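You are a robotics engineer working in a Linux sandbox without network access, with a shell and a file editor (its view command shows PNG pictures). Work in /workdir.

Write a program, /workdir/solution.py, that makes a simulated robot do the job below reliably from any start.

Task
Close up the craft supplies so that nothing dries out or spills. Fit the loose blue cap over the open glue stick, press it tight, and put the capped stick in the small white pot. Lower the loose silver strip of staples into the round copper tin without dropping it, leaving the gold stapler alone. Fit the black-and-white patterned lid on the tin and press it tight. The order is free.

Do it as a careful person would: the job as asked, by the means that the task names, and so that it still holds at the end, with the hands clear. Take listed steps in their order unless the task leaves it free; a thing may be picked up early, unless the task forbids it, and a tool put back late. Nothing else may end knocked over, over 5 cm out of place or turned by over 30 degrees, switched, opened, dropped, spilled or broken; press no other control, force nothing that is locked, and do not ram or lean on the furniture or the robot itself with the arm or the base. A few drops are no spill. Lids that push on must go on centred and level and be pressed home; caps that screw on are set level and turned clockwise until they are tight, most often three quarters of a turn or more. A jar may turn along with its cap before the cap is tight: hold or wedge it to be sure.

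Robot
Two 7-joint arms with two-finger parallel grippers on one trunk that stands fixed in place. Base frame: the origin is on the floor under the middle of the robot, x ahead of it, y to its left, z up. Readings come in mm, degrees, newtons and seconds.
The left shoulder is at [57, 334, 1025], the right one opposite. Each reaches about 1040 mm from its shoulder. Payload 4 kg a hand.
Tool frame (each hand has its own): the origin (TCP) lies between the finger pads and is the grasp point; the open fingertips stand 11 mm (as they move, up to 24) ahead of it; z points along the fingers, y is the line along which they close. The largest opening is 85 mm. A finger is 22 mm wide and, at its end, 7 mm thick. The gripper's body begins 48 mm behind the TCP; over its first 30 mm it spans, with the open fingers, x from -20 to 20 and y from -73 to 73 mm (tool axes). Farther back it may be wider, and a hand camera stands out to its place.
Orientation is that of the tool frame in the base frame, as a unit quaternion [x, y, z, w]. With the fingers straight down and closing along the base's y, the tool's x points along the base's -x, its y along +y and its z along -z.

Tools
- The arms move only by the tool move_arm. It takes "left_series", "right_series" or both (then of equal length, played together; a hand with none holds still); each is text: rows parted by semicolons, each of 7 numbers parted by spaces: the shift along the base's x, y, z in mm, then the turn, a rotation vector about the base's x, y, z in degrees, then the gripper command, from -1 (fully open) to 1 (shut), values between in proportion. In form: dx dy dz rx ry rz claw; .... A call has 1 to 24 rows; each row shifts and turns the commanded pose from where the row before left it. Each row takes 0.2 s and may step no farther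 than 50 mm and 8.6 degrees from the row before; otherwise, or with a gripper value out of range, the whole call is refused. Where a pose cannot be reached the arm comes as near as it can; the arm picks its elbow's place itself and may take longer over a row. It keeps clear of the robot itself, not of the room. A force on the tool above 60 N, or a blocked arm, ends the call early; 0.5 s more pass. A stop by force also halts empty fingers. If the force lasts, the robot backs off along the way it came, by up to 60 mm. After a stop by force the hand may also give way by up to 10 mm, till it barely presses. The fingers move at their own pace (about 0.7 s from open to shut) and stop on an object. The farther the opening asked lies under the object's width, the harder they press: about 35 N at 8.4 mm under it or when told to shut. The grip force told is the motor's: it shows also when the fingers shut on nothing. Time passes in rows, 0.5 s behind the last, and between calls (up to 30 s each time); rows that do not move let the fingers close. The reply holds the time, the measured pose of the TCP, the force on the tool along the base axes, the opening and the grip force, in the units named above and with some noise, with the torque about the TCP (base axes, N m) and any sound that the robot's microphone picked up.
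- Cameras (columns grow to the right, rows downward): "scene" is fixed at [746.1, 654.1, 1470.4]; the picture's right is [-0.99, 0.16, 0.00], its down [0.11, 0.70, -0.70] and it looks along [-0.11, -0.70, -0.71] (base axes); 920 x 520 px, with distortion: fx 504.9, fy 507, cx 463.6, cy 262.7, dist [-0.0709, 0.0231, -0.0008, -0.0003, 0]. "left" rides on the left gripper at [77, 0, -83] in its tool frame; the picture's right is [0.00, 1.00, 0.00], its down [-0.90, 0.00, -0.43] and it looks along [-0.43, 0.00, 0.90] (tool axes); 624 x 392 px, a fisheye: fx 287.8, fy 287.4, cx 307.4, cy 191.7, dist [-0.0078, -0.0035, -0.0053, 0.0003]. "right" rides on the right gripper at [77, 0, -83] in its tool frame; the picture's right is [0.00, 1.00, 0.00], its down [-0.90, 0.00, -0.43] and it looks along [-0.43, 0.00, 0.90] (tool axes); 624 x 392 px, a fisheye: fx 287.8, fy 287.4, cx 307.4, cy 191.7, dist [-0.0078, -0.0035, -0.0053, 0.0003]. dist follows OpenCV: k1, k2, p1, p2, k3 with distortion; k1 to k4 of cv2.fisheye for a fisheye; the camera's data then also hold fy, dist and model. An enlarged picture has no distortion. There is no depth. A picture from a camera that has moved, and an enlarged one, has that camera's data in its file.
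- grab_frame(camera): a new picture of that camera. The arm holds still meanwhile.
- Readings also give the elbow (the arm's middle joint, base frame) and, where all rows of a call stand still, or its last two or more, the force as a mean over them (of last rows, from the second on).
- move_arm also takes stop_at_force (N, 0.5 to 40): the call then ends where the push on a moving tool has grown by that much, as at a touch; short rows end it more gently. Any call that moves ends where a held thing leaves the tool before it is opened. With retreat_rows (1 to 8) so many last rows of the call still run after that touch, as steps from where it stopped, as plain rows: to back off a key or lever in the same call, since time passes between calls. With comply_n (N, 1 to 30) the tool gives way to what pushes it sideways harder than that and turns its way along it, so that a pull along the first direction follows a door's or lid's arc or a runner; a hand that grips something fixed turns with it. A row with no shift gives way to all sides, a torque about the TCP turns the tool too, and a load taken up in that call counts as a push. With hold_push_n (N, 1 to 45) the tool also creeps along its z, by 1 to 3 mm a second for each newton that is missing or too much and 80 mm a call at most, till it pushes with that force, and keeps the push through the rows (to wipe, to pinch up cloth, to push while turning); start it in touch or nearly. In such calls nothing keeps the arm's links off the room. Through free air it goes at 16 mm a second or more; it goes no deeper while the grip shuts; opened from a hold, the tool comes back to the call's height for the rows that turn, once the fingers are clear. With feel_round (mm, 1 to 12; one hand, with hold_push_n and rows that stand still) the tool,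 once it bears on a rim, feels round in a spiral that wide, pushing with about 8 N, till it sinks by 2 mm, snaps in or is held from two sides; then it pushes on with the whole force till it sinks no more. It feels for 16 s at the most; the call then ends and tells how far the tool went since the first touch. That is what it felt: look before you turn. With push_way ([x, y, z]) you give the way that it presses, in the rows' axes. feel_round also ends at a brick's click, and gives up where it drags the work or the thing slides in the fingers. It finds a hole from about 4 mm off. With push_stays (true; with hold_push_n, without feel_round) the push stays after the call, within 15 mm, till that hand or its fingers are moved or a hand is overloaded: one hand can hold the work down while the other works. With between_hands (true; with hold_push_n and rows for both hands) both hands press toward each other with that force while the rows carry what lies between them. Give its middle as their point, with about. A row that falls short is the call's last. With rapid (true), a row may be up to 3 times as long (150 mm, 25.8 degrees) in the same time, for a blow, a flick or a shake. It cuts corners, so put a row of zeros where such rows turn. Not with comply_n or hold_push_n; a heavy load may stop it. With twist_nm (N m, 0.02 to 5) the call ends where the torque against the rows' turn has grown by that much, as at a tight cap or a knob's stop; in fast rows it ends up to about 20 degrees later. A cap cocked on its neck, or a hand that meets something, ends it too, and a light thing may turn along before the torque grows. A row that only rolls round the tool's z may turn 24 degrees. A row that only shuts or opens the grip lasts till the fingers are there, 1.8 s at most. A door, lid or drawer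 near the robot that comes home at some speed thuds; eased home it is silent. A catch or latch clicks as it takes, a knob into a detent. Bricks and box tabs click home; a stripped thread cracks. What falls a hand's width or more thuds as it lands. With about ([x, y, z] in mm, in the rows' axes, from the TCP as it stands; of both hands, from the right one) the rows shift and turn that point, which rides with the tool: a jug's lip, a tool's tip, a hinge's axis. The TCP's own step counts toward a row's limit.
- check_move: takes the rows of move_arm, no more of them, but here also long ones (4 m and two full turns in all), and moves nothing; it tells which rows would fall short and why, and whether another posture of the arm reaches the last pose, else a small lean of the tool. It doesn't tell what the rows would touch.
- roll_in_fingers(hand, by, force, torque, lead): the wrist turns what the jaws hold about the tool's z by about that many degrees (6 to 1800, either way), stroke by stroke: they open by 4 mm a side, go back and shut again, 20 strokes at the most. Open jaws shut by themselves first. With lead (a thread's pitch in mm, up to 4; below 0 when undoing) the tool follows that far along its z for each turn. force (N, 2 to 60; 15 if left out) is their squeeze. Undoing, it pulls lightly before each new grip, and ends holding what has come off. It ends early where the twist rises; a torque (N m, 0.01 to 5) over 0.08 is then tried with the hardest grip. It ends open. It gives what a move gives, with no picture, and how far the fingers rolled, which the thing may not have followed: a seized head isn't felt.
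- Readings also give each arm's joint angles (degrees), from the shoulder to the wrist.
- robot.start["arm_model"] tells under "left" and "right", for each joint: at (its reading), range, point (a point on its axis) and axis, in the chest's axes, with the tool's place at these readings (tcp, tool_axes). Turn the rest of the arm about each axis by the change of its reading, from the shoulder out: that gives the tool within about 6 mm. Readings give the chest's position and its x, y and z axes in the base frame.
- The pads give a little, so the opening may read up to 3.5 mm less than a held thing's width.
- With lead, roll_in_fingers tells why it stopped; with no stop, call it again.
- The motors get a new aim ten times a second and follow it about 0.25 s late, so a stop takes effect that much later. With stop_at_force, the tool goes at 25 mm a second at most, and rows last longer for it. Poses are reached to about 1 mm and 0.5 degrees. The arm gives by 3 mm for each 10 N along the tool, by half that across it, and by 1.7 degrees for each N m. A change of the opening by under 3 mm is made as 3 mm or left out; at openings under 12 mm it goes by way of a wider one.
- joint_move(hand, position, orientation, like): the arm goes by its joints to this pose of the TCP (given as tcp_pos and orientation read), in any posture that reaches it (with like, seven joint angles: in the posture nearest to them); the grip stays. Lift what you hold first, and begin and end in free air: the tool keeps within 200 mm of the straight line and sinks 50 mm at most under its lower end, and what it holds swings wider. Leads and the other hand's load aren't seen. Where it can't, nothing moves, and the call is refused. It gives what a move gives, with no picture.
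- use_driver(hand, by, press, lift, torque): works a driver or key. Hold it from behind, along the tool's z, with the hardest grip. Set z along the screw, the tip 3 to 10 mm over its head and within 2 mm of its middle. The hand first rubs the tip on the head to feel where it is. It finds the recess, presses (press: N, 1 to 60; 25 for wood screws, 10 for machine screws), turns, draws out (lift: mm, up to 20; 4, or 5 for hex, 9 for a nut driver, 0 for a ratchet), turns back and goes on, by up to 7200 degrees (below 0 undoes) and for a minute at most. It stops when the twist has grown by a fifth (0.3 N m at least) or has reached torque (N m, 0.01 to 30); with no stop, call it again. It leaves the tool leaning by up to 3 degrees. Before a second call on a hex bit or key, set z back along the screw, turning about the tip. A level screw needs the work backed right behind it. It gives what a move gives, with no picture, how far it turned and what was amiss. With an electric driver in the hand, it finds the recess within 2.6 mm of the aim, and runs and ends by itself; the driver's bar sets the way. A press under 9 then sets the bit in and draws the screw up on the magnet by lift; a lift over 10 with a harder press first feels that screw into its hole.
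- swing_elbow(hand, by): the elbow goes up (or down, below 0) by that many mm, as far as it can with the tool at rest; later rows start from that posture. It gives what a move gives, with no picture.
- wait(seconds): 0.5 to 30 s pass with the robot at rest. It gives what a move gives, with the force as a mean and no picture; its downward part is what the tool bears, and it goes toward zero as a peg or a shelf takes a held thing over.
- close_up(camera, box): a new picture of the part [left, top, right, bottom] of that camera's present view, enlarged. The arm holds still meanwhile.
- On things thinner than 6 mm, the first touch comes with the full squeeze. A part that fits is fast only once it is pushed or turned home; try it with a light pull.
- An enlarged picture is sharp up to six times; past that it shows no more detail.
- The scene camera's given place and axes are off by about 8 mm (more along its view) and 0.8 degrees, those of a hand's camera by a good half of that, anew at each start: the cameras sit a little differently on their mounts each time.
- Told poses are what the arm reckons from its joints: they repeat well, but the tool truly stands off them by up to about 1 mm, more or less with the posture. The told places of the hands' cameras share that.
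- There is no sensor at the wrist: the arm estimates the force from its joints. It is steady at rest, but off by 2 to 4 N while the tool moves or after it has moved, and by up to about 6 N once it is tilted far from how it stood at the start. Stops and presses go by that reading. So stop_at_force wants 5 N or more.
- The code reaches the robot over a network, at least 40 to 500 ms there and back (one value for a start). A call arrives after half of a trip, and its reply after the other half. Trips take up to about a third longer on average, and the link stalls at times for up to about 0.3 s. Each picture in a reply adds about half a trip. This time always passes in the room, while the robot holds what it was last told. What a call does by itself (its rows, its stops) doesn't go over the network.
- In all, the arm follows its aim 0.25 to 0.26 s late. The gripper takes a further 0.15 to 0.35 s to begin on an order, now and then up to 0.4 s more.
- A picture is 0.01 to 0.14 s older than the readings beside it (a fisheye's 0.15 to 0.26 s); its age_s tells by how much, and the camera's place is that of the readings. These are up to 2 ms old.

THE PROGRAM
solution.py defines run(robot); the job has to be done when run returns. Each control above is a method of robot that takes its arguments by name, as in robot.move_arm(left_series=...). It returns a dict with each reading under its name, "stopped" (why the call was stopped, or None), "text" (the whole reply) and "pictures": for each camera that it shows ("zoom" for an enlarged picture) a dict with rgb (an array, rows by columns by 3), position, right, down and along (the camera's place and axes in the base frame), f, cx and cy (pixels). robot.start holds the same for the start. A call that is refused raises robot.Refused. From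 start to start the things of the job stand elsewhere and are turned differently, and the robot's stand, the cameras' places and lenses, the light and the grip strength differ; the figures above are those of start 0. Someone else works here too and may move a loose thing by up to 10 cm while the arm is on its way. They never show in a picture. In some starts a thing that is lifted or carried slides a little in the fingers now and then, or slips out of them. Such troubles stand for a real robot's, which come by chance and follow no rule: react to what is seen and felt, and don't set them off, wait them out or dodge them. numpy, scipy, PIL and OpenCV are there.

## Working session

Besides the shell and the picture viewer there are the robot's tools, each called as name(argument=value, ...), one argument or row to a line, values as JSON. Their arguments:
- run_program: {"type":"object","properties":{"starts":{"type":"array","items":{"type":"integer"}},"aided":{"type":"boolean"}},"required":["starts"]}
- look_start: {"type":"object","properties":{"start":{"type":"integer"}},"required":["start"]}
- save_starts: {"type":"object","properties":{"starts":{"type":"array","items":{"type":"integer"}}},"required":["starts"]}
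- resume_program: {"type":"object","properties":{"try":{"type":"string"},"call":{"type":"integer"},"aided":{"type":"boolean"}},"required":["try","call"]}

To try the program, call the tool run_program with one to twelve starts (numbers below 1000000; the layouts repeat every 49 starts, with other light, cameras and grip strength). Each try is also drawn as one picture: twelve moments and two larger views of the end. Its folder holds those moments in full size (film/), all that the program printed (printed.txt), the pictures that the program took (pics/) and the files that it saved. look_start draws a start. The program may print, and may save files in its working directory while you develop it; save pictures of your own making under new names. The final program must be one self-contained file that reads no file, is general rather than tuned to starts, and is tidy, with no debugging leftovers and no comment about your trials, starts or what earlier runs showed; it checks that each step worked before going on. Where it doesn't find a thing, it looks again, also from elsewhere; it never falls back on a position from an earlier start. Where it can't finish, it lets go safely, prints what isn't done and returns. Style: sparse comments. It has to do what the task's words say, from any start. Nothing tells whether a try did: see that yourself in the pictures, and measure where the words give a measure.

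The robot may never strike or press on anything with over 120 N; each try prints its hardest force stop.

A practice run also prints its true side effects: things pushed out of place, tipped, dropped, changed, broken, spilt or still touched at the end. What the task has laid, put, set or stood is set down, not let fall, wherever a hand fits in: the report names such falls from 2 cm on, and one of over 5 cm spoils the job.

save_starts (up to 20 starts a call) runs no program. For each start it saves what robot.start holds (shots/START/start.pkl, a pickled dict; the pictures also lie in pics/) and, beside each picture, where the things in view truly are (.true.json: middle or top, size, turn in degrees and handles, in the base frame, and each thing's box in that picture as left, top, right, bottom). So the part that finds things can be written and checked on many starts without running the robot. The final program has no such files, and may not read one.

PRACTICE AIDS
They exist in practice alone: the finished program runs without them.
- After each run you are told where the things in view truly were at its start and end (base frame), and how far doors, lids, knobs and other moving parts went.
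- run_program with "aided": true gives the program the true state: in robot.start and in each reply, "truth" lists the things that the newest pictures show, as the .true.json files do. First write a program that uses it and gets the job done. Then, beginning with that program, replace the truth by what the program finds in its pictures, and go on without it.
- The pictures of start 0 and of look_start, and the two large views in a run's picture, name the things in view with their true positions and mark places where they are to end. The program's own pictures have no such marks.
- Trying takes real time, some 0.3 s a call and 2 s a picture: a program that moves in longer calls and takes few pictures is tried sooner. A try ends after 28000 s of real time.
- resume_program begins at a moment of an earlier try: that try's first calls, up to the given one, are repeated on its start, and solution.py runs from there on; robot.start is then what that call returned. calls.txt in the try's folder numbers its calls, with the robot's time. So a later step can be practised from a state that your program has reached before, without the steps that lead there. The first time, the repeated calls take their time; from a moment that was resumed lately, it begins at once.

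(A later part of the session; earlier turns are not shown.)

```bash
cd /workdir && sed -n 420,820p solution.py
```

```text
                  block((-17, 17), (g, g + 31), (tip - 52, tip - 42), 14)]
    half = np.concatenate(parts)
    return np.concatenate([half, half * [1, -1, 1]])


def row(a, b):
    return np.append(b.p - a.p, np.degrees((b.rot * a.rot.inv()).as_rotvec()))


class Arm:
    def __init__(self, robot, side):
        start, model = robot.start, robot.start['arm_model'][side]
        self.robot, self.side = robot, side
        self.claw, self.load, self.snapped = -1.0, None, False
        self.read(start)
        self.aim = self.pose
        # The hands start facing the robot; they must turn round the way that unwinds the wrist.
        self.azimuth = 180 * np.sign(model['axis'][6][2] * model['at'][6])
        self.shoulder = np.array(start['chest position']) + model['point'][0] * (X + Y)
        picture = start['pictures'][side]
        self.eye, self.mount = self.pose.inv() * camera_pose(picture), Pose(0 * UP, Rot.identity())
        self.f, self.centre = picture['f'], np.array([picture['cx'], picture['cy']])
        self.size = np.array(picture['rgb'].shape[1::-1])

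    def read(self, reply):
        side = self.side
        self.pose = Pose(np.array(reply[f'{side}_tcp_pos']), Rot.from_quat(reply[f'{side}_orientation']))
        self.gap, self.joints = reply[f'{side}_finger_gap'], np.array(reply[f'{side}_joint angles'])
        self.stopped = reply['stopped']
        self.snapped |= bool(re.search('heard.*(snap|click)', reply['text']))
        if self.load and self.gap < self.load.width - 5:
            name, self.load = self.load.name, None
            self.aim = self.pose
            raise Setback(f'the {name} slipped out')

    @property
    def stance(self):
        x, y, z = self.aim.rot.as_matrix().T
        azimuth = self.azimuth + (heading(y) + 270 - self.azimuth) % 360 - 180
        return Stance(self.aim.p, azimuth, np.degrees(np.arctan2(x[2], -z[2])))

    def series(self, poses):
        rows = [np.append(row(a, b), self.claw) for a, b in zip([self.aim] + poses, poses)]
        return {f'{self.side}_series': ';'.join(' '.join(f'{v:.3f}' for v in r) for r in rows)}

    def play(self, poses, **options):
        """Run through the poses; False if the robot stopped on the way."""
        for i in range(0, len(poses), 24):
            part = poses[i:i + 24]
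            reply = self.robot.move_arm(**self.series(part), **options)
            self.aim = part[-1]
            self.read(reply)
            if self.stopped:
                self.aim = self.pose
            self.azimuth = self.stance.azimuth
            if self.stopped:
                return False
        return True

    def move(self, *goals, step=40, **options):
        path = [self.stance]
        for goal in goals:
            path += path[1:][-1:] + path[-1].steps(goal, step)
        return self.play([stance.pose for stance in path[1:]], **options)

    def go(self, *goals):
        """Move through free air."""
        if not self.move(*goals, step=25 if self.load else 40) or np.linalg.norm(self.pose.p - self.aim.p) > 9:
            self.aim = self.pose
            raise Setback(f'the {self.side} arm was held up')

    def settle(self, goal, within):
        """Come down on the goal, again and again until the joints' friction is allowed for."""
        self.move(goal, step=10)
        for _ in range(3):
            error = row(self.pose, goal.pose)
            askew = np.linalg.norm(error[3:]) > 0.7
            if np.linalg.norm(error[:3] * [1, 1, 0.5]) < within and not askew:
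                return
            self.aim = Pose(goal.p - 0.8 * error[:3], self.pose.rot if askew else self.aim.rot)
            self.move(goal.raised(8), goal, step=10)

    def lower(self, goal, force=7):
        """Go gently to the goal or to the first touch; gives the height left over."""
        self.move(goal, step=5, stop_at_force=force)
        return self.pose.p[2] - goal.p[2]

    def press(self, floor):
        """Push straight down, undoing the arm's sideways give, until a snap is heard; then lift off."""
        line, rest = self.pose, self.stance
        while not self.snapped and self.pose.p[2] > floor and line.p[2] - self.aim.p[2] < 31:
            error = 0.8 * row(self.pose, line)
            shift = np.clip(error[:3], -3, 3) * (X + Y) - 2.5 * UP
            if not self.play([Pose(self.aim.p + shift, turn(error[3:], 1) * self.aim.rot)]):
                break
        if not self.snapped and self.pose.p[2] > floor:
            self.play([self.aim] * 4, hold_push_n=40, push_way=[0, 0, -1])
        self.move(rest, rest.raised(25), step=10)
        self.aim = self.pose

    def unwind(self, limit):
        """Return to an easy posture, elbow up, if the arm's rolling joints have wandered."""
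        if np.abs(self.joints[:6:2]).max() > limit or abs(self.joints[6]) > 100:
            try:
                self.read(self.robot.joint_move(hand=self.side, position=self.aim.p.tolist(),
                                                orientation=self.aim.rot.as_quat().tolist(), like=EASY_POSTURE))
            except self.robot.Refused:
                return
            self.aim = self.pose

    def jaws(self, gap):
        self.claw = float(np.clip(1 - 2 * gap / 85, -1, 1))
        self.play([self.aim])

    def picture(self, low, high):
        self.read(self.robot.wait(seconds=0.5))
        box = np.clip([low, high], 0, self.size).astype(int).ravel().tolist()
        return View(self.robot.close_up(camera=self.side, box=box)['pictures']['zoom'], self.mount)

    def look(self, point, span):
        v = (self.pose * self.eye * self.mount).inv().apply(point)
        middle = self.centre + self.f * np.arctan2(np.hypot(*v[:2]), v[2]) * unit(v[:2])
        half = max(52, self.f * np.arctan(span / np.linalg.norm(v)))
        middle = np.clip(middle, 30, self.size - 30)
        return self.picture(middle - half, middle + half)

    def look_wide(self):
        return self.picture(self.centre - [160, 190], self.centre + [160, 130])

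    def viewpoint(self, point, azimuth, tilt, distance, angle=GAZE):
        """The stance that has the point in view at this distance and angle from the fingers' line."""
        return bringing(self.eye.p + turn(Y, -angle).apply(distance * UP), point, azimuth, tilt)

    def outward(self, point):
        return heading(point - self.shoulder)

    def stretch(self, stance):
        return np.linalg.norm(stance.pose.apply(-WRIST * UP) - self.shoulder)

    def reaches(self, *goals):
        path = [self.stance]
        for goal in goals:
            path += path[-1].steps(goal, 400)[::-8][::-1]
        reply = self.robot.check_move(**self.series([stance.pose for stance in path[1:]]))
        return 'fall short' not in reply['text']


# ---------------------------------------------------------------- the job

Grip = namedtuple('Grip', 'width height spare squeeze tilt')
Load = namedtuple('Load', 'name width local origin', defaults=[None])
Plan = namedtuple('Plan', 'cost arm stance width opening', defaults=[0, 0])

GRIPS = {'cap': Grip(26.5, 10, 22, 9, 22), 'capped stick': Grip(26.5, 73, 22, 9, 22),
         'lid': Grip(68, 1, 12, 9, 8), 'strip': Grip(12.6, 1, 16, 6, 18)}
SEATS = {'cap': ('stick', 66), 'capped stick': ('pot', 4), 'strip': ('tin', 4), 'lid': ('tin', 12)}
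COVERS = {'cap': 'capped stick', 'lid': 'closed tin'}
CHORES = {'cap the glue stick and put it in the pot': ('cap', 'capped stick', 'stick', 'pot'),
          'put the staples in the tin and close it': ('strip', 'lid', 'closed tin', 'tin')}
TILTS = range(-25, 56, 5)
RELEASE = 7


def grasp(point, azimuth, tilt, width):
    """The stance whose pads, shut to this width, have their lowest part at the point."""
    inset = np.sign(tilt) * np.clip(1.6 / np.tan(np.radians(max(abs(tilt), 1))), 2, 11)
    corner = np.array([-11 * np.sign(tilt), 0, fingertip(width)])
    return bringing(corner, point - turn(UP, azimuth).apply(inset * X), azimuth, tilt)


def upright(local, point, azimuth):
    """The stance that stands a held thing on the point."""
    up = local.rot.apply(UP)
    return bringing(local.p, point, azimuth, np.degrees(np.arctan2(up[0], -up[2])))


def clearance(points, posts):
    """The least distance from the points to upright cylinders, some of which are open tubes."""
    x, y, radius, top, hollow = posts.T
    aside = np.hypot(points[:, :1] - x, points[:, 1:2] - y) - radius
    aside = np.maximum(aside, np.where(hollow, -aside - 1, 0))
    return np.hypot(np.maximum(aside, 0), np.maximum(points[:, 2:] - top, 0)).min(initial=999)


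def overlap(a, pose_a, b, pose_b):
    return any(apart(pose_a.apply([x, y, 0]), pose_b.apply([u, v, 0])) < max(r, s) + 5
               for x, y, r in SHAPES[a].posts for u, v, s in SHAPES[b].posts)


class Job:
    def __init__(self, robot):
        self.robot = robot
        self.arms = [Arm(robot, side) for side in HANDS]
        self.where, self.views, self.failed, self.refuted, self.calibrated = {}, [], [], [], []
        self.unsure, self.tight, self.proud = True, [], {}
        self.loose = ['lid', 'tin', 'cap', 'stick', 'pot', 'strip']

    # ---- getting about

    def posts(self, without=(), hollow=None):
        rows = [[*pose.apply([x, y, 0])[:2], r, pose.p[2] + SHAPES[name].height, name == hollow]
                for name, pose in self.where.items() if name not in without for x, y, r in SHAPES[name].posts]
        return np.array(rows, float).reshape(-1, 5)

    def outline(self, arm):
        points = hand_points(max(arm.gap, 0))
        if arm.load:
            points = np.concatenate([points, arm.load.local.apply(SHAPES[arm.load.name].body)])
        return points

    def room(self, stance, points, posts):
        points = stance.pose.apply(points)
        return min(clearance(points, posts), points[:, 2].min() - DESK)

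    def travel(self, arm, goal):
        """Up, across at the lowest height that clears everything, and down."""
        start, points, posts = arm.stance, self.outline(arm), self.posts()
        lowest = DESK + (150 if not arm.load and apart(start.p, goal.p) > 150 else 0)
        for height in max(lowest, min(start.p[2], goal.p[2])) + np.arange(0, 220, 10):
            a, b = (s.raised(max(0, height - s.p[2])) for s in (start, goal))
            if all(self.room(s, points, posts) > 18 for s in [a] + a.steps(b, 20)):
                break
        arm.go(*[s for s, end in ((a, start), (b, goal)) if s.p[2] > end.p[2]], goal)

    def open_up(self, arm, lowest=DESK):
        """Rise until the fingers have room, and open them wide."""
        points, posts, stance = hand_points(0, 30, 60, 85), self.posts(), arm.stance
        while stance.p[2] < lowest or self.room(stance, points, posts) < 12:
            stance = stance.raised(8)
        arm.move(stance, step=12)
        arm.jaws(85)

    def park(self, arm):
        home = Stance(np.array([450, 420 * np.sign(arm.shoulder[1]), DESK + 300]), 0, 20)
        if np.linalg.norm(arm.aim.p - home.p) > 20:
            self.travel(arm, home)
            arm.unwind(60)

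    def use(self, arm):
        for other in self.arms:
            if other is not arm:
                self.park(other)

    # ---- finding things

    def survey(self, names, needed):
        """Look over the whole desk; where a thing is missed or faint, look again from other places."""
        candidates = []
        for x, shift in ((595, 0), (540, 130), (640, -130)):
            self.views = []
            for arm, ys in zip(self.arms, ((490, 230), (-290, -30))):
                self.use(arm)
                for y in ys:
                    self.travel(arm, Stance(np.array([x, y + shift, DESK + 320]), 0, 30))
                    self.views.append(arm.look_wide())
            candidates += self.candidates(self.views, names)
            scores = self.assign(candidates, names)
            if all(scores.get(name, 0) > 0.6 for name in names):
                break
        missing = [name for name in names if name in needed and name not in scores]
        if missing:
            self.refuted = []
            raise Setback(f'cannot find: {", ".join(missing)}')

    def candidates(self, views, names):
        return [(sight, name) for name in names for sight in spot(SHAPES[name], views) if sight.score > 0.3
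                and not any(other == name and apart(p, sight.pose.p) < 15 for other, p in self.refuted)]

    def assign(self, candidates, names):
        """Give each thing the best place that no other thing has; returns the scores of those placed."""
        scores = {}
        for (pose, score), name in sorted(candidates, key=lambda candidate: -candidate[0].score):
            placed = [other for other in self.where if other in scores or other not in names]
            if name not in scores and not any(overlap(name, pose, other, self.where[other]) for other in placed):
                self.where[name], scores[name] = standing(pose.p, 0, heading(pose.rot.apply(X))), score
        return scores

    def follow(self, view, names):
        """Find things again near where they last stood."""
        self.assign([(sight, name) for sight, name in self.candidates([view], names)
                     if apart(sight.pose.p, self.where[name].p) < 140], names)

    def review(self, arm, name):
        """Look at a thing and its neighbours from well above, and follow any that were moved."""
        point = self.where[name].p
        azimuth, tilt = arm.outward(point), np.clip((apart(point, arm.shoulder) - 450) / 12, 15, 45)
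        self.approach(arm, name, azimuth, tilt, 370, GAZE + 8)
        view, moved = arm.look_wide(), []
        for other in self.loose:
            shape, pose = SHAPES[other], self.where.get(other)
            if pose and view.holds(pose.apply(shape.body)).all():
                found = view.fit(shape, pose, [(X, 8), (Y, 8)], shape.turns)
                if found.score > 0.6:
                    self.where[other] = found.pose
                else:
                    moved.append(other)
        self.follow(view, moved)
        arm.unwind(85)
        if name in moved:
            self.approach(arm, name, azimuth, tilt, 240, above=120)
            self.see(arm, name, 18)

    def approach(self, arm, name, azimuth, tilt, nearest=160, angle=GAZE, above=20):
        """Bring the hand's camera as near to the thing as is safe."""
        top = self.where[name].p + SHAPES[name].height * UP
        points, posts = self.outline(arm), self.posts()
        for distance in range(nearest, 400, 10):
            stance = arm.viewpoint(top, azimuth, tilt, distance, angle)
            if self.room(stance, points, posts) > 20 and self.room(stance, points, posts[:0]) > above:
                break
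        self.travel(arm, stance)

    def see(self, arm, name, play=10, rise=3):
        """Measure where the thing stands from a close picture, using its known height."""
        shape, pose = SHAPES[name], self.where[name]
        view = arm.look(pose.p + 0.8 * shape.height * UP, shape.radius + play + 8)
        ray = unit(pose.p + shape.height * UP - view.camera.p)
        slides = [(X, play), (Y, play), (ray, rise * (name != 'strip'))]
        found = view.fit(shape, pose, slides, shape.turns)
        if found.score < shape.proof and shape.turns:
            fits = [view.fit(shape, pose.turned(turn(UP, yaw), pose.p), slides, shape.turns) for yaw in shape.yaws]
            found = max(fits, key=lambda sight: sight.score)
        if found.score < shape.proof:
            self.refuted.append((name, pose.p))
            raise Setback(f'the {name} is not where it was')
        self.where[name] = view.grounded(shape, found.pose, pose.p[2])
        return view, found.pose

    def calibrate(self, arm):
        """Find how the camera sits on the hand, from views of one thing from several sides."""
        name = min(COVERS, key=lambda n: apart(self.where[n].p, arm.shoulder))
        height, outward = SHAPES[name].height, arm.outward(self.where[name].p)
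        self.use(arm)
        told, local = [], []
        for swing, tilt, distance, angle in ((0, 25, 300, GAZE), (45, 30, 200, GAZE), (40, 30, 200, PALM),
                                             (0, 45, 200, PALM), (-45, 30, 200, GAZE), (-40, 30, 200, PALM)):
            top = self.where[name].p + height * UP
            if arm.stretch(arm.viewpoint(top, outward + swing, tilt, distance + 40, angle)) > REACH:
                swing, tilt = swing / 2, tilt + 12
            self.approach(arm, name, outward + swing, tilt, distance, angle, 110)
            view, pose = self.see(arm, name, 16 if told else 26, 20)
            told.append(view.told)
            local.append(view.camera.inv().apply(pose.p + height * UP))
        rays = unit(np.array(local))

        def misfit(v):
            mount, top = Pose(v[:3], turn(v[3:6], 1)), [v[7], v[8], DESK + height]
            errors = np.array([(t * mount).inv().apply(top) for t in told]) - (1 + v[6]) * np.array(local)
            ranges = (errors * rays).sum(1)
            aside = errors - ranges[:, None] * rays
            return np.concatenate([aside.ravel() / 0.25, ranges, v[:7] / [4, 4, 7, 0.4, 0.4, 0.4, 0.007]])

        best = least_squares(misfit, [0] * 7 + list(self.where[name].p[:2]))
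        if np.abs(best.fun).max() > 5:
            raise Setback(f'the views of the {name} disagree')
        arm.mount = Pose(best.x[:3], turn(best.x[3:6], 1))
        self.calibrated.append(arm)

    # ---- choosing how to take and put

    def effort(self, arm, stance, points, posts, best_tilt):
        """How awkward a stance is; one like those that have failed counts as worse."""
        stretch = max(arm.stretch(stance), arm.stretch(stance.raised(80)))
        swing = abs(stance.azimuth - arm.outward(stance.p))
        if stretch > REACH or swing > 105 or abs(stance.tilt) > 58:
            return np.inf
        room = clearance(stance.pose.apply(points), posts)
        if room < 2.5:
            return np.inf
        repeats = sum(side == arm.side and apart(s.p, stance.p) < 40
                      and np.hypot(s.azimuth - stance.azimuth, 2 * (s.tilt - stance.tilt)) < 22
                      for side, s in self.failed)
        return (max(0, stretch - 680) / 12 + (swing / 45) ** 2 + ((stance.tilt - best_tilt) / 15) ** 2
                + (max(0, 18 - room) / 5) ** 2 + 6 * repeats)

    def ways_to_put(self, arm, load, point, onto):
        points = hand_points(load.width, load.width + RELEASE)
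        posts = self.posts([load.name] + [onto] * (load.name in COVERS), onto)
        stances = [upright(load.local, point, arm.outward(point) + swing) for swing in range(-90, 91, 15)]
        plans = [Plan(self.effort(arm, s, points, posts, GRIPS[load.name].tilt), arm, s) for s in stances]
        return sorted((p for p in plans if p.cost < np.inf), key=lambda p: p.cost)

    def ways_to_take(self, arm, name, lengthwise):
        """The strip may be taken somewhat askew, as the closing jaws turn it straight."""
        pose, grip = self.where[name], GRIPS[name]
        posts = self.posts([other for other in self.where if apart(self.where[other].p, pose.p) < 8])
        kinds = [(grip.width, 0, arm.outward(pose.p) + np.arange(-90, 91, 15))]
        if name == 'strip':
            along = heading(pose.rot.apply(X)) % 180
            kinds = [(grip.width, abs(skew), along + skew - np.array([0, 180])) for skew in range(-30, 31, 15)]
            kinds += [(STRIP_LENGTH, 0, along + np.array([-270, -90, 90]))] * lengthwise
        for width, skew, azimuths in kinds:
            opening = min(85, width + grip.spare + 0.4 * skew)
            points = hand_points(width, opening)
            for tilt, azimuth in itertools.product(TILTS, azimuths):
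                stance = grasp(pose.p + grip.height * UP, azimuth, tilt, width)
                cost = self.effort(arm, stance, points, posts, grip.tilt) + (skew / 12) ** 2
                if cost < np.inf:
                    yield Plan(cost + 4 * (width == STRIP_LENGTH), arm, stance, width, opening)

    def choose(self, arms, name, point, onto):
```

```bash
cd /workdir && sed -n 820,1186p solution.py
```

```text
    def choose(self, arms, name, point, onto):
        """The easiest grasp from which the same hand can also put the thing on the point."""
        plans = []
        for arm in arms:
            onward = {}
            for plan in self.ways_to_take(arm, name, onto is None):
                key = plan.stance.tilt, plan.width
                if key not in onward:
                    load = Load(name, plan.width, plan.stance.pose.inv() * self.where[name])
                    onward[key] = self.ways_to_put(arm, load, point, onto)[:1]
                plans += [(plan.cost + put.cost, plan, put) for put in onward[key]]
        for _, plan, put in sorted(plans, key=lambda p: p[0])[:12]:
            self.use(plan.arm)
            if plan.arm.reaches(plan.stance.raised(80), plan.stance, plan.stance.raised(80),
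                                put.stance.raised(80), put.stance):
                return plan
        return None

    def seat(self, name):
        onto, lift = SEATS[name]
        return self.where[onto].p + lift * UP, onto

    def free_spot(self, near):
        """The nearest bare place on the desk, among the things and well clear of each."""
        xs = [pose.p[0] for pose in self.where.values()]
        spots = block((min(xs) + 10, max(*xs, min(xs) + 120)), (-300, 300), (DESK, DESK), 20)
        disc, posts = np.concatenate([circle(r, 0, 16)[0] for r in (10, 25, 40)]), self.posts()
        for point in sorted(spots, key=lambda p: apart(p, near)):
            bare = [view.plain(point + disc).mean() for view in self.views if view.holds(point + disc).all()]
            if clearance(point[None], posts) > 65 and max(bare, default=0) > 0.9:
                return point
        raise Setback('there is no free place on the desk')

    # ---- handling

    def size_up(self, name, point, onto):
        """Choose a grasp and confirm it from close by; None where no hand can bring the thing to the point."""
        for _ in range(3):
            plan = self.choose(self.arms, name, point, onto)
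            if not plan:
                return None
            arm = plan.arm
            if onto and apart(point, self.where[name].p) > 130:
                self.review(arm, onto)
            self.review(arm, name)
            point = self.seat(name)[0] if onto else point
            plan = self.choose([arm], name, point, onto)
            if plan:
                self.failed.append((arm.side, plan.stance))
                self.approach(arm, name, plan.stance.azimuth, plan.stance.tilt)
                self.see(arm, name)
                self.failed.pop()
                plan = self.choose([arm], name, point, onto)
            if plan:
                return plan
        return None

    def take(self, name, point, onto):
        """Pick the thing up; gives the arm, or None where no hand can bring it to the point."""
        plan = self.size_up(name, point, onto)
        if not plan:
            return None
        arm, grip = plan.arm, GRIPS[name]
        self.failed.append((arm.side, plan.stance))
        arm.jaws(plan.opening)
        self.travel(arm, plan.stance.raised(SHAPES[name].height - grip.height + 20))
        before = self.where[name].p
        self.see(arm, name, 5)
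        stance = plan.stance._replace(p=plan.stance.p + self.where[name].p - before)
        arm.settle(stance.raised(SHAPES[name].height - grip.height + 8), 1)
        if arm.lower(stance) > 2:
            raise Setback(f'something is in the way beside the {name}')
        arm.settle(stance, 0.9)
        arm.jaws(plan.width - grip.squeeze)
        if abs(arm.gap - plan.width + 1) > 3:
            raise Setback(f'the fingers missed the {name}')
        self.failed.pop()
        pose = Pose(self.where.pop(name).p, turn(UP, stance.azimuth + 90 * (plan.width == STRIP_LENGTH)))
        arm.load = Load(name, plan.width, arm.pose.inv() * pose, pose.p)
        arm.move(stance.raised(20), step=8)
        return arm

    def check_load(self, arm):
        """Measure how the held thing now sits between the fingers."""
        name, shape = arm.load.name, SHAPES[arm.load.name]
        view = arm.look((arm.pose * arm.load.local).apply(0.8 * shape.height * UP), shape.radius + 16)
        pose, jaws = arm.pose * arm.load.local, arm.pose.rot.apply(Y)
        ray = unit(pose.apply(shape.height * UP) - view.camera.p)
        slides = [(jaws, 4.5), (unit(np.cross(jaws, ray)), 9), (ray, 8 * (name != 'strip'))]
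        found = view.fit(shape, pose, slides, shape.turns)
        if found.score < 0.8 and name != 'strip':
            swung = view.fit(shape, found.pose, [(axis, 3) for axis, _ in slides], [(jaws, 14)])
            found = swung if swung.score > found.score + 0.12 else found
        if found.score > 0.5:
            arm.load = arm.load._replace(local=arm.pose.inv() * found.pose)

    def best_put(self, arm, point, onto):
        for plan in self.ways_to_put(arm, arm.load, point, onto)[:6]:
            if arm.reaches(plan.stance.raised(80), plan.stance):
                return plan.stance
        raise Setback(f'the {arm.load.name} cannot be put there')

    def find_seat(self, arm):
        """Look past the load at the thing that takes it; if that has moved, look around for it."""
        name = arm.load.name
        onto = SEATS[name][0]
        for swing in (0, 40, -40, None):
            stance = self.best_put(arm, *self.seat(name))
            self.approach(arm, onto, stance.azimuth, stance.tilt, 130)
            try:
                return self.see(arm, onto)
            except Setback:
                if swing is None:
                    raise
            self.approach(arm, onto, arm.outward(self.where[onto].p) + swing, stance.tilt, 300, GAZE + 3)
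            self.follow(arm.look_wide(), [onto])

    def line_up(self, arm, twist):
        """Hold the load true above its seat; gives the stance that has it home."""
        name = arm.load.name
        onto, lift = SEATS[name]
        above = SHAPES[onto].height - lift
        self.find_seat(arm)
        stance = upright(arm.load.local, self.seat(name)[0], self.best_put(arm, *self.seat(name)).azimuth + twist)
        self.travel(arm, stance.raised(above + 14))
        self.check_load(arm)
        stance = upright(arm.load.local, self.seat(name)[0], stance.azimuth)
        arm.settle(stance.raised(above + 3), 0.55 if name == 'cap' else 1)
        return self.hook(arm, stance) if name == 'lid' else stance

    def hook(self, arm, home):
        """Dip the lid's near edge over the rim and nudge the tin with it, which centres the two."""
        ahead = turn(UP, home.azimuth).apply(X)
        rim = self.where['tin'].p + SHAPES['tin'].height * UP

        def held(shift, lift, lean):
            return bringing(arm.load.local.p, rim + shift * ahead + lift * UP, home.azimuth, home.tilt + lean)

        arm.move(held(-3.5, 8, 9), step=5)
        arm.move(held(-3.5, 2.3, 9), held(2, 2.3, 9), held(2, 1.2, 6), held(2, 0.1, 3), held(2, -1, 0), step=2)
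        self.where['tin'] = self.where['tin'].shifted(2 * ahead)
        return home._replace(p=home.p + 2 * ahead)

    def let_go(self, arm):
        load, arm.load = arm.load, None
        pose = arm.pose * load.local
        self.where[load.name] = Pose(pose.p, turn(UP, heading(pose.rot.apply(X))))
        arm.jaws(load.width + RELEASE)
        self.open_up(arm)

    def set_down(self, arm, stance, proud=3.5):
        """Lower the load until it bears, and let go if that is at the right height."""
        left = arm.lower(stance.raised(-12)) - 12
        if -4 < left < proud:
            self.let_go(arm)
        else:
            arm.move(stance.raised(max(left, 0) + 15), step=10)
        return not arm.load

    def set_aside(self, arm, point, proud=3.5):
        name, ways = arm.load.name, self.ways_to_put(arm, arm.load, point, None)
        if not ways:
            return False
        if name == 'strip':
            ways.sort(key=lambda w: w.cost + 12 * (w.stance.pose * arm.load.local).rot.apply(X)[1] ** 2)
        self.travel(arm, ways[0].stance.raised(20))
        self.check_load(arm)
        if self.set_down(arm, upright(arm.load.local, point, ways[0].stance.azimuth), proud):
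            self.where[name] = self.where[name].shifted((point[2] - self.where[name].p[2]) * UP)
        return not arm.load

    def unload(self, arm):
        """Put the load back where it came from, else on a free place, else wherever it bears."""
        name, origin = arm.load.name, arm.load.origin
        arm.move(arm.stance.raised(25), step=10)
        if origin[2] > DESK + 5 and name in COVERS:
            onto = SEATS[name][0]
            self.where.pop(onto, None)
            if self.set_aside(arm, origin, 6):
                self.where[onto] = standing(origin)
                self.merge(name, onto, COVERS[name])
                return
        if not (self.set_aside(arm, origin) or self.set_aside(arm, self.free_spot(arm.pose.p), 90)):
            raise Setback(f'the {name} cannot be put down')

    def fetch(self, name):
        arm = self.take(name, *self.seat(name))
        if not arm:
            point = self.free_spot(np.array([600, 0.2 * self.seat(name)[0][1]]))
            arm = self.take(name, point, None)
            if arm and not self.set_aside(arm, point):
                raise Setback(f'the {name} cannot be put down')
            arm = arm and self.take(name, *self.seat(name))
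        if not arm:
            self.refuted.append((name, self.where[name].p))
            raise Setback(f'the {name} is out of reach')
        return arm

    def confirm(self, arm, name):
        """See that the thing lies on or in what takes it."""
        onto = SEATS[name][0]
        self.approach(arm, name, *arm.stance[1:], 190)
        self.see(arm, name, 15)
        if name not in COVERS:
            self.see(arm, onto)
        if apart(self.where[name].p, self.where[onto].p) > 20:
            raise Setback(f'the {name} has missed the {onto}')

    def deliver(self, name):
        """Bring the thing to rest on its seat; where it catches, line it up anew."""
        arm = self.fetch(name)
        local = arm.load.local
        try:
            for twist in (0, 10, -10):
                if self.set_down(arm, self.line_up(arm, twist), 6 if name == 'lid' else 4):
                    return arm
        except Setback as trouble:
            last, seat = arm.pose * local, self.seat(name)[0]
            if arm.load or apart(last.p, seat) > 20:
                raise
            # It left the fingers right over its seat, so it may lie there.
            print(trouble)
            self.where[name] = Pose(seat, turn(UP, heading(last.rot.apply(X))))
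            self.open_up(arm)
            self.confirm(arm, name)
            return arm
        raise Setback(f'the {name} did not come to rest where it should')

    def merge(self, name, onto, both):
        del self.where[name]
        self.where[both] = self.where.pop(onto)
        self.loose = [n for n in self.loose if n not in (name, onto)] + [both]

    def fit_on(self, name):
        """Set the cap or the lid loosely on its thing."""
        for arm in self.arms:
            arm.snapped = False
        self.deliver(name)
        self.merge(name, SEATS[name][0], COVERS[name])

    def reseat(self, both):
        """Take off a cap or lid that stands proud, and set it on anew."""
        name = next(name for name in COVERS if COVERS[name] == both)
        onto, lift = SEATS[name]
        self.where[onto] = self.where.pop(both)
        self.where[name] = self.where[onto].shifted((lift + self.proud.pop(both)) * UP)
        self.loose = [n for n in self.loose if n != both] + [name, onto]
        self.fit_on(name)

    def press_home(self, name):
        """Press the middle of the cap or lid with shut fingers; gives the height at which it was touched."""
        top, points, posts = self.where[name].p + SHAPES[name].height * UP, hand_points(0), self.posts([name])
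        plans = []
        for arm, tilt, swing in itertools.product(self.arms, range(5, 56, 5), range(-60, 61, 20)):
            stance = bringing([-11, 0, fingertip(0)], top, arm.outward(top) + swing, tilt)
            moved = np.linalg.norm(arm.aim.p - stance.p) / 150
            plans.append(Plan(self.effort(arm, stance, points, posts, 18) + moved, arm, stance))
        cost, arm, stance, *_ = min(plans, key=lambda p: p.cost)
        if cost == np.inf:
            raise Setback(f'the {name} is out of reach')
        self.use(arm)
        self.failed.append((arm.side, stance))
        self.approach(arm, name, stance.azimuth, stance.tilt)
        self.see(arm, name)
        stance = stance._replace(p=stance.p + (self.where[name].p - top) * (X + Y))
        arm.jaws(0)
        self.travel(arm, stance.raised(20))
        arm.settle(stance.raised(8), 0.8)
        touch = arm.lower(stance.raised(-10), 5) - 10
        if touch < -4:
            raise Setback(f'the fingers missed the {name}')
        arm.press(stance.p[2] - 5)
        self.open_up(arm)
        self.failed.pop()
        return touch

    def tighten(self, name):
        for _ in range(2):
            touch = self.press_home(name)
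            if any(arm.snapped for arm in self.arms):
                self.tight.append(name)
                return
        self.proud[name] = touch

    def stow(self, name):
        """Set the thing down inside its container."""
        onto = SEATS[name][0]
        self.confirm(self.deliver(name), name)
        self.merge(name, onto, 'filled pot' if onto == 'pot' else onto)

    # ---- order of work

    def prepare(self):
        """Turn both hands so that their cameras face the desk."""
        for arm in self.arms:
            arm.go(arm.stance._replace(p=np.array([480, 300 * np.sign(arm.shoulder[1]), DESK + 330])))
        for arm in self.arms:
            arm.go(arm.stance._replace(azimuth=0))

    def get_bearings(self, needed):
        if not self.where:
            self.prepare()
        if len(self.calibrated) < 2:
            self.survey(COVERS, COVERS)
        for arm in self.arms[::-1]:
            if arm not in self.calibrated:
                self.calibrate(arm)
        self.survey(self.loose, needed)

    def regroup(self):
        for arm in self.arms:
            if arm.load:
                self.unload(arm)
            elif arm.pose.p[2] < DESK + 150:
                arm.jaws(min(85, arm.gap + RELEASE))
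                self.open_up(arm, DESK + 150)

    def next_step(self, chore):
        for name in chore:
            if name in self.loose and name in COVERS:
                return self.fit_on, name
            if name in self.proud:
                return self.reseat, name
            if name in self.loose and name in COVERS.values() and name not in self.tight:
                return self.tighten, name
            if name in self.loose and name in SEATS:
                return self.stow, name
        return None

    def work_at(self, chore):
        """Take the steps of a chore as they fall due; True once none is left."""
        for _ in range(9):
            if not self.next_step(chore):
                break
            try:
                if self.unsure or any(name in self.loose and name not in self.where for name in chore):
                    self.regroup()
                    self.get_bearings(chore)
                    self.unsure = False
                step, name = self.next_step(chore)
                step(name)
            except Exception as trouble:
                self.unsure = True
                print(trouble)
        return not self.next_step(chore)

    def withdraw(self):
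        """End with empty hands, clear of everything."""
        for _ in range(3):
            try:
                self.regroup()
                for arm in self.arms:
                    self.park(arm)
                return
            except (Setback, self.robot.Refused) as trouble:
                print(trouble)


def run(robot):
    job = Job(robot)
    for words, chore in CHORES.items():
        if job.work_at(chore):
            print(f'Done: {words}.')
        else:
            step, name = job.next_step(chore)
            print(f'Not done: {words}; could not {step.__name__.replace("_", " ")} the {name}.')
    job.withdraw()
```

```bash
cd /workdir && cmp solution.py tmp/final_043.py && cat ends.py && ls runs | grep '^043' && python3 ends.py 043 && python3 -c "
from PIL import Image
print(Image.open('tmp/ends.png').size)"
```

```text
import sys,glob,cv2,numpy as np
tiles=[]
for d in sorted(glob.glob(f'runs/{sys.argv[1]}_*'),key=lambda d:int(d.split('start')[1])):
    z=sorted(glob.glob(d+'/pics/*_zoom.png'))
    # strip-in-tin view: last picture with a large copper area; pot view: last with blue in the middle
    tin=pot=None
    for f in z[::-1]:
        im=cv2.imread(f); h,w=im.shape[:2]; c=im[h//3:2*h//3,w//3:2*w//3].astype(float)+10
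        if abs(h-w)>20: continue
        cop=((c[...,2]/c[...,0])>1.5).mean(); blue=((c[...,0]/c[...,2])>1.5).mean()
        if tin is None and cop>0.3: tin=im
        if pot is None and blue>0.1: pot=im; break
    last=cv2.imread(sorted(glob.glob(d+'/film/*.png'))[-1])
    t=[cv2.resize(x if x is not None else np.zeros((9,9,3),np.uint8),(150,150)) for x in (pot,tin)]
    t.append(cv2.resize(last[110:380,170:560],(217,150),interpolation=cv2.INTER_AREA))
    t=np.hstack(t); cv2.putText(t,d.split('start')[1],(3,14),0,0.5,(0,255,255),1); tiles.append(t)
while len(tiles)%3: tiles.append(0*tiles[0])
cv2.imwrite('tmp/ends.png',np.vstack([np.hstack(tiles[i:i+3]) for i in range(0,len(tiles),3)]))
043_start127462
043_start148312
043_start383435
043_start422509
043_start461290
043_start478782
043_start520965
043_start62460
043_start667838
043_start748983
043_start838202
043_start899802
(1551, 600)
```

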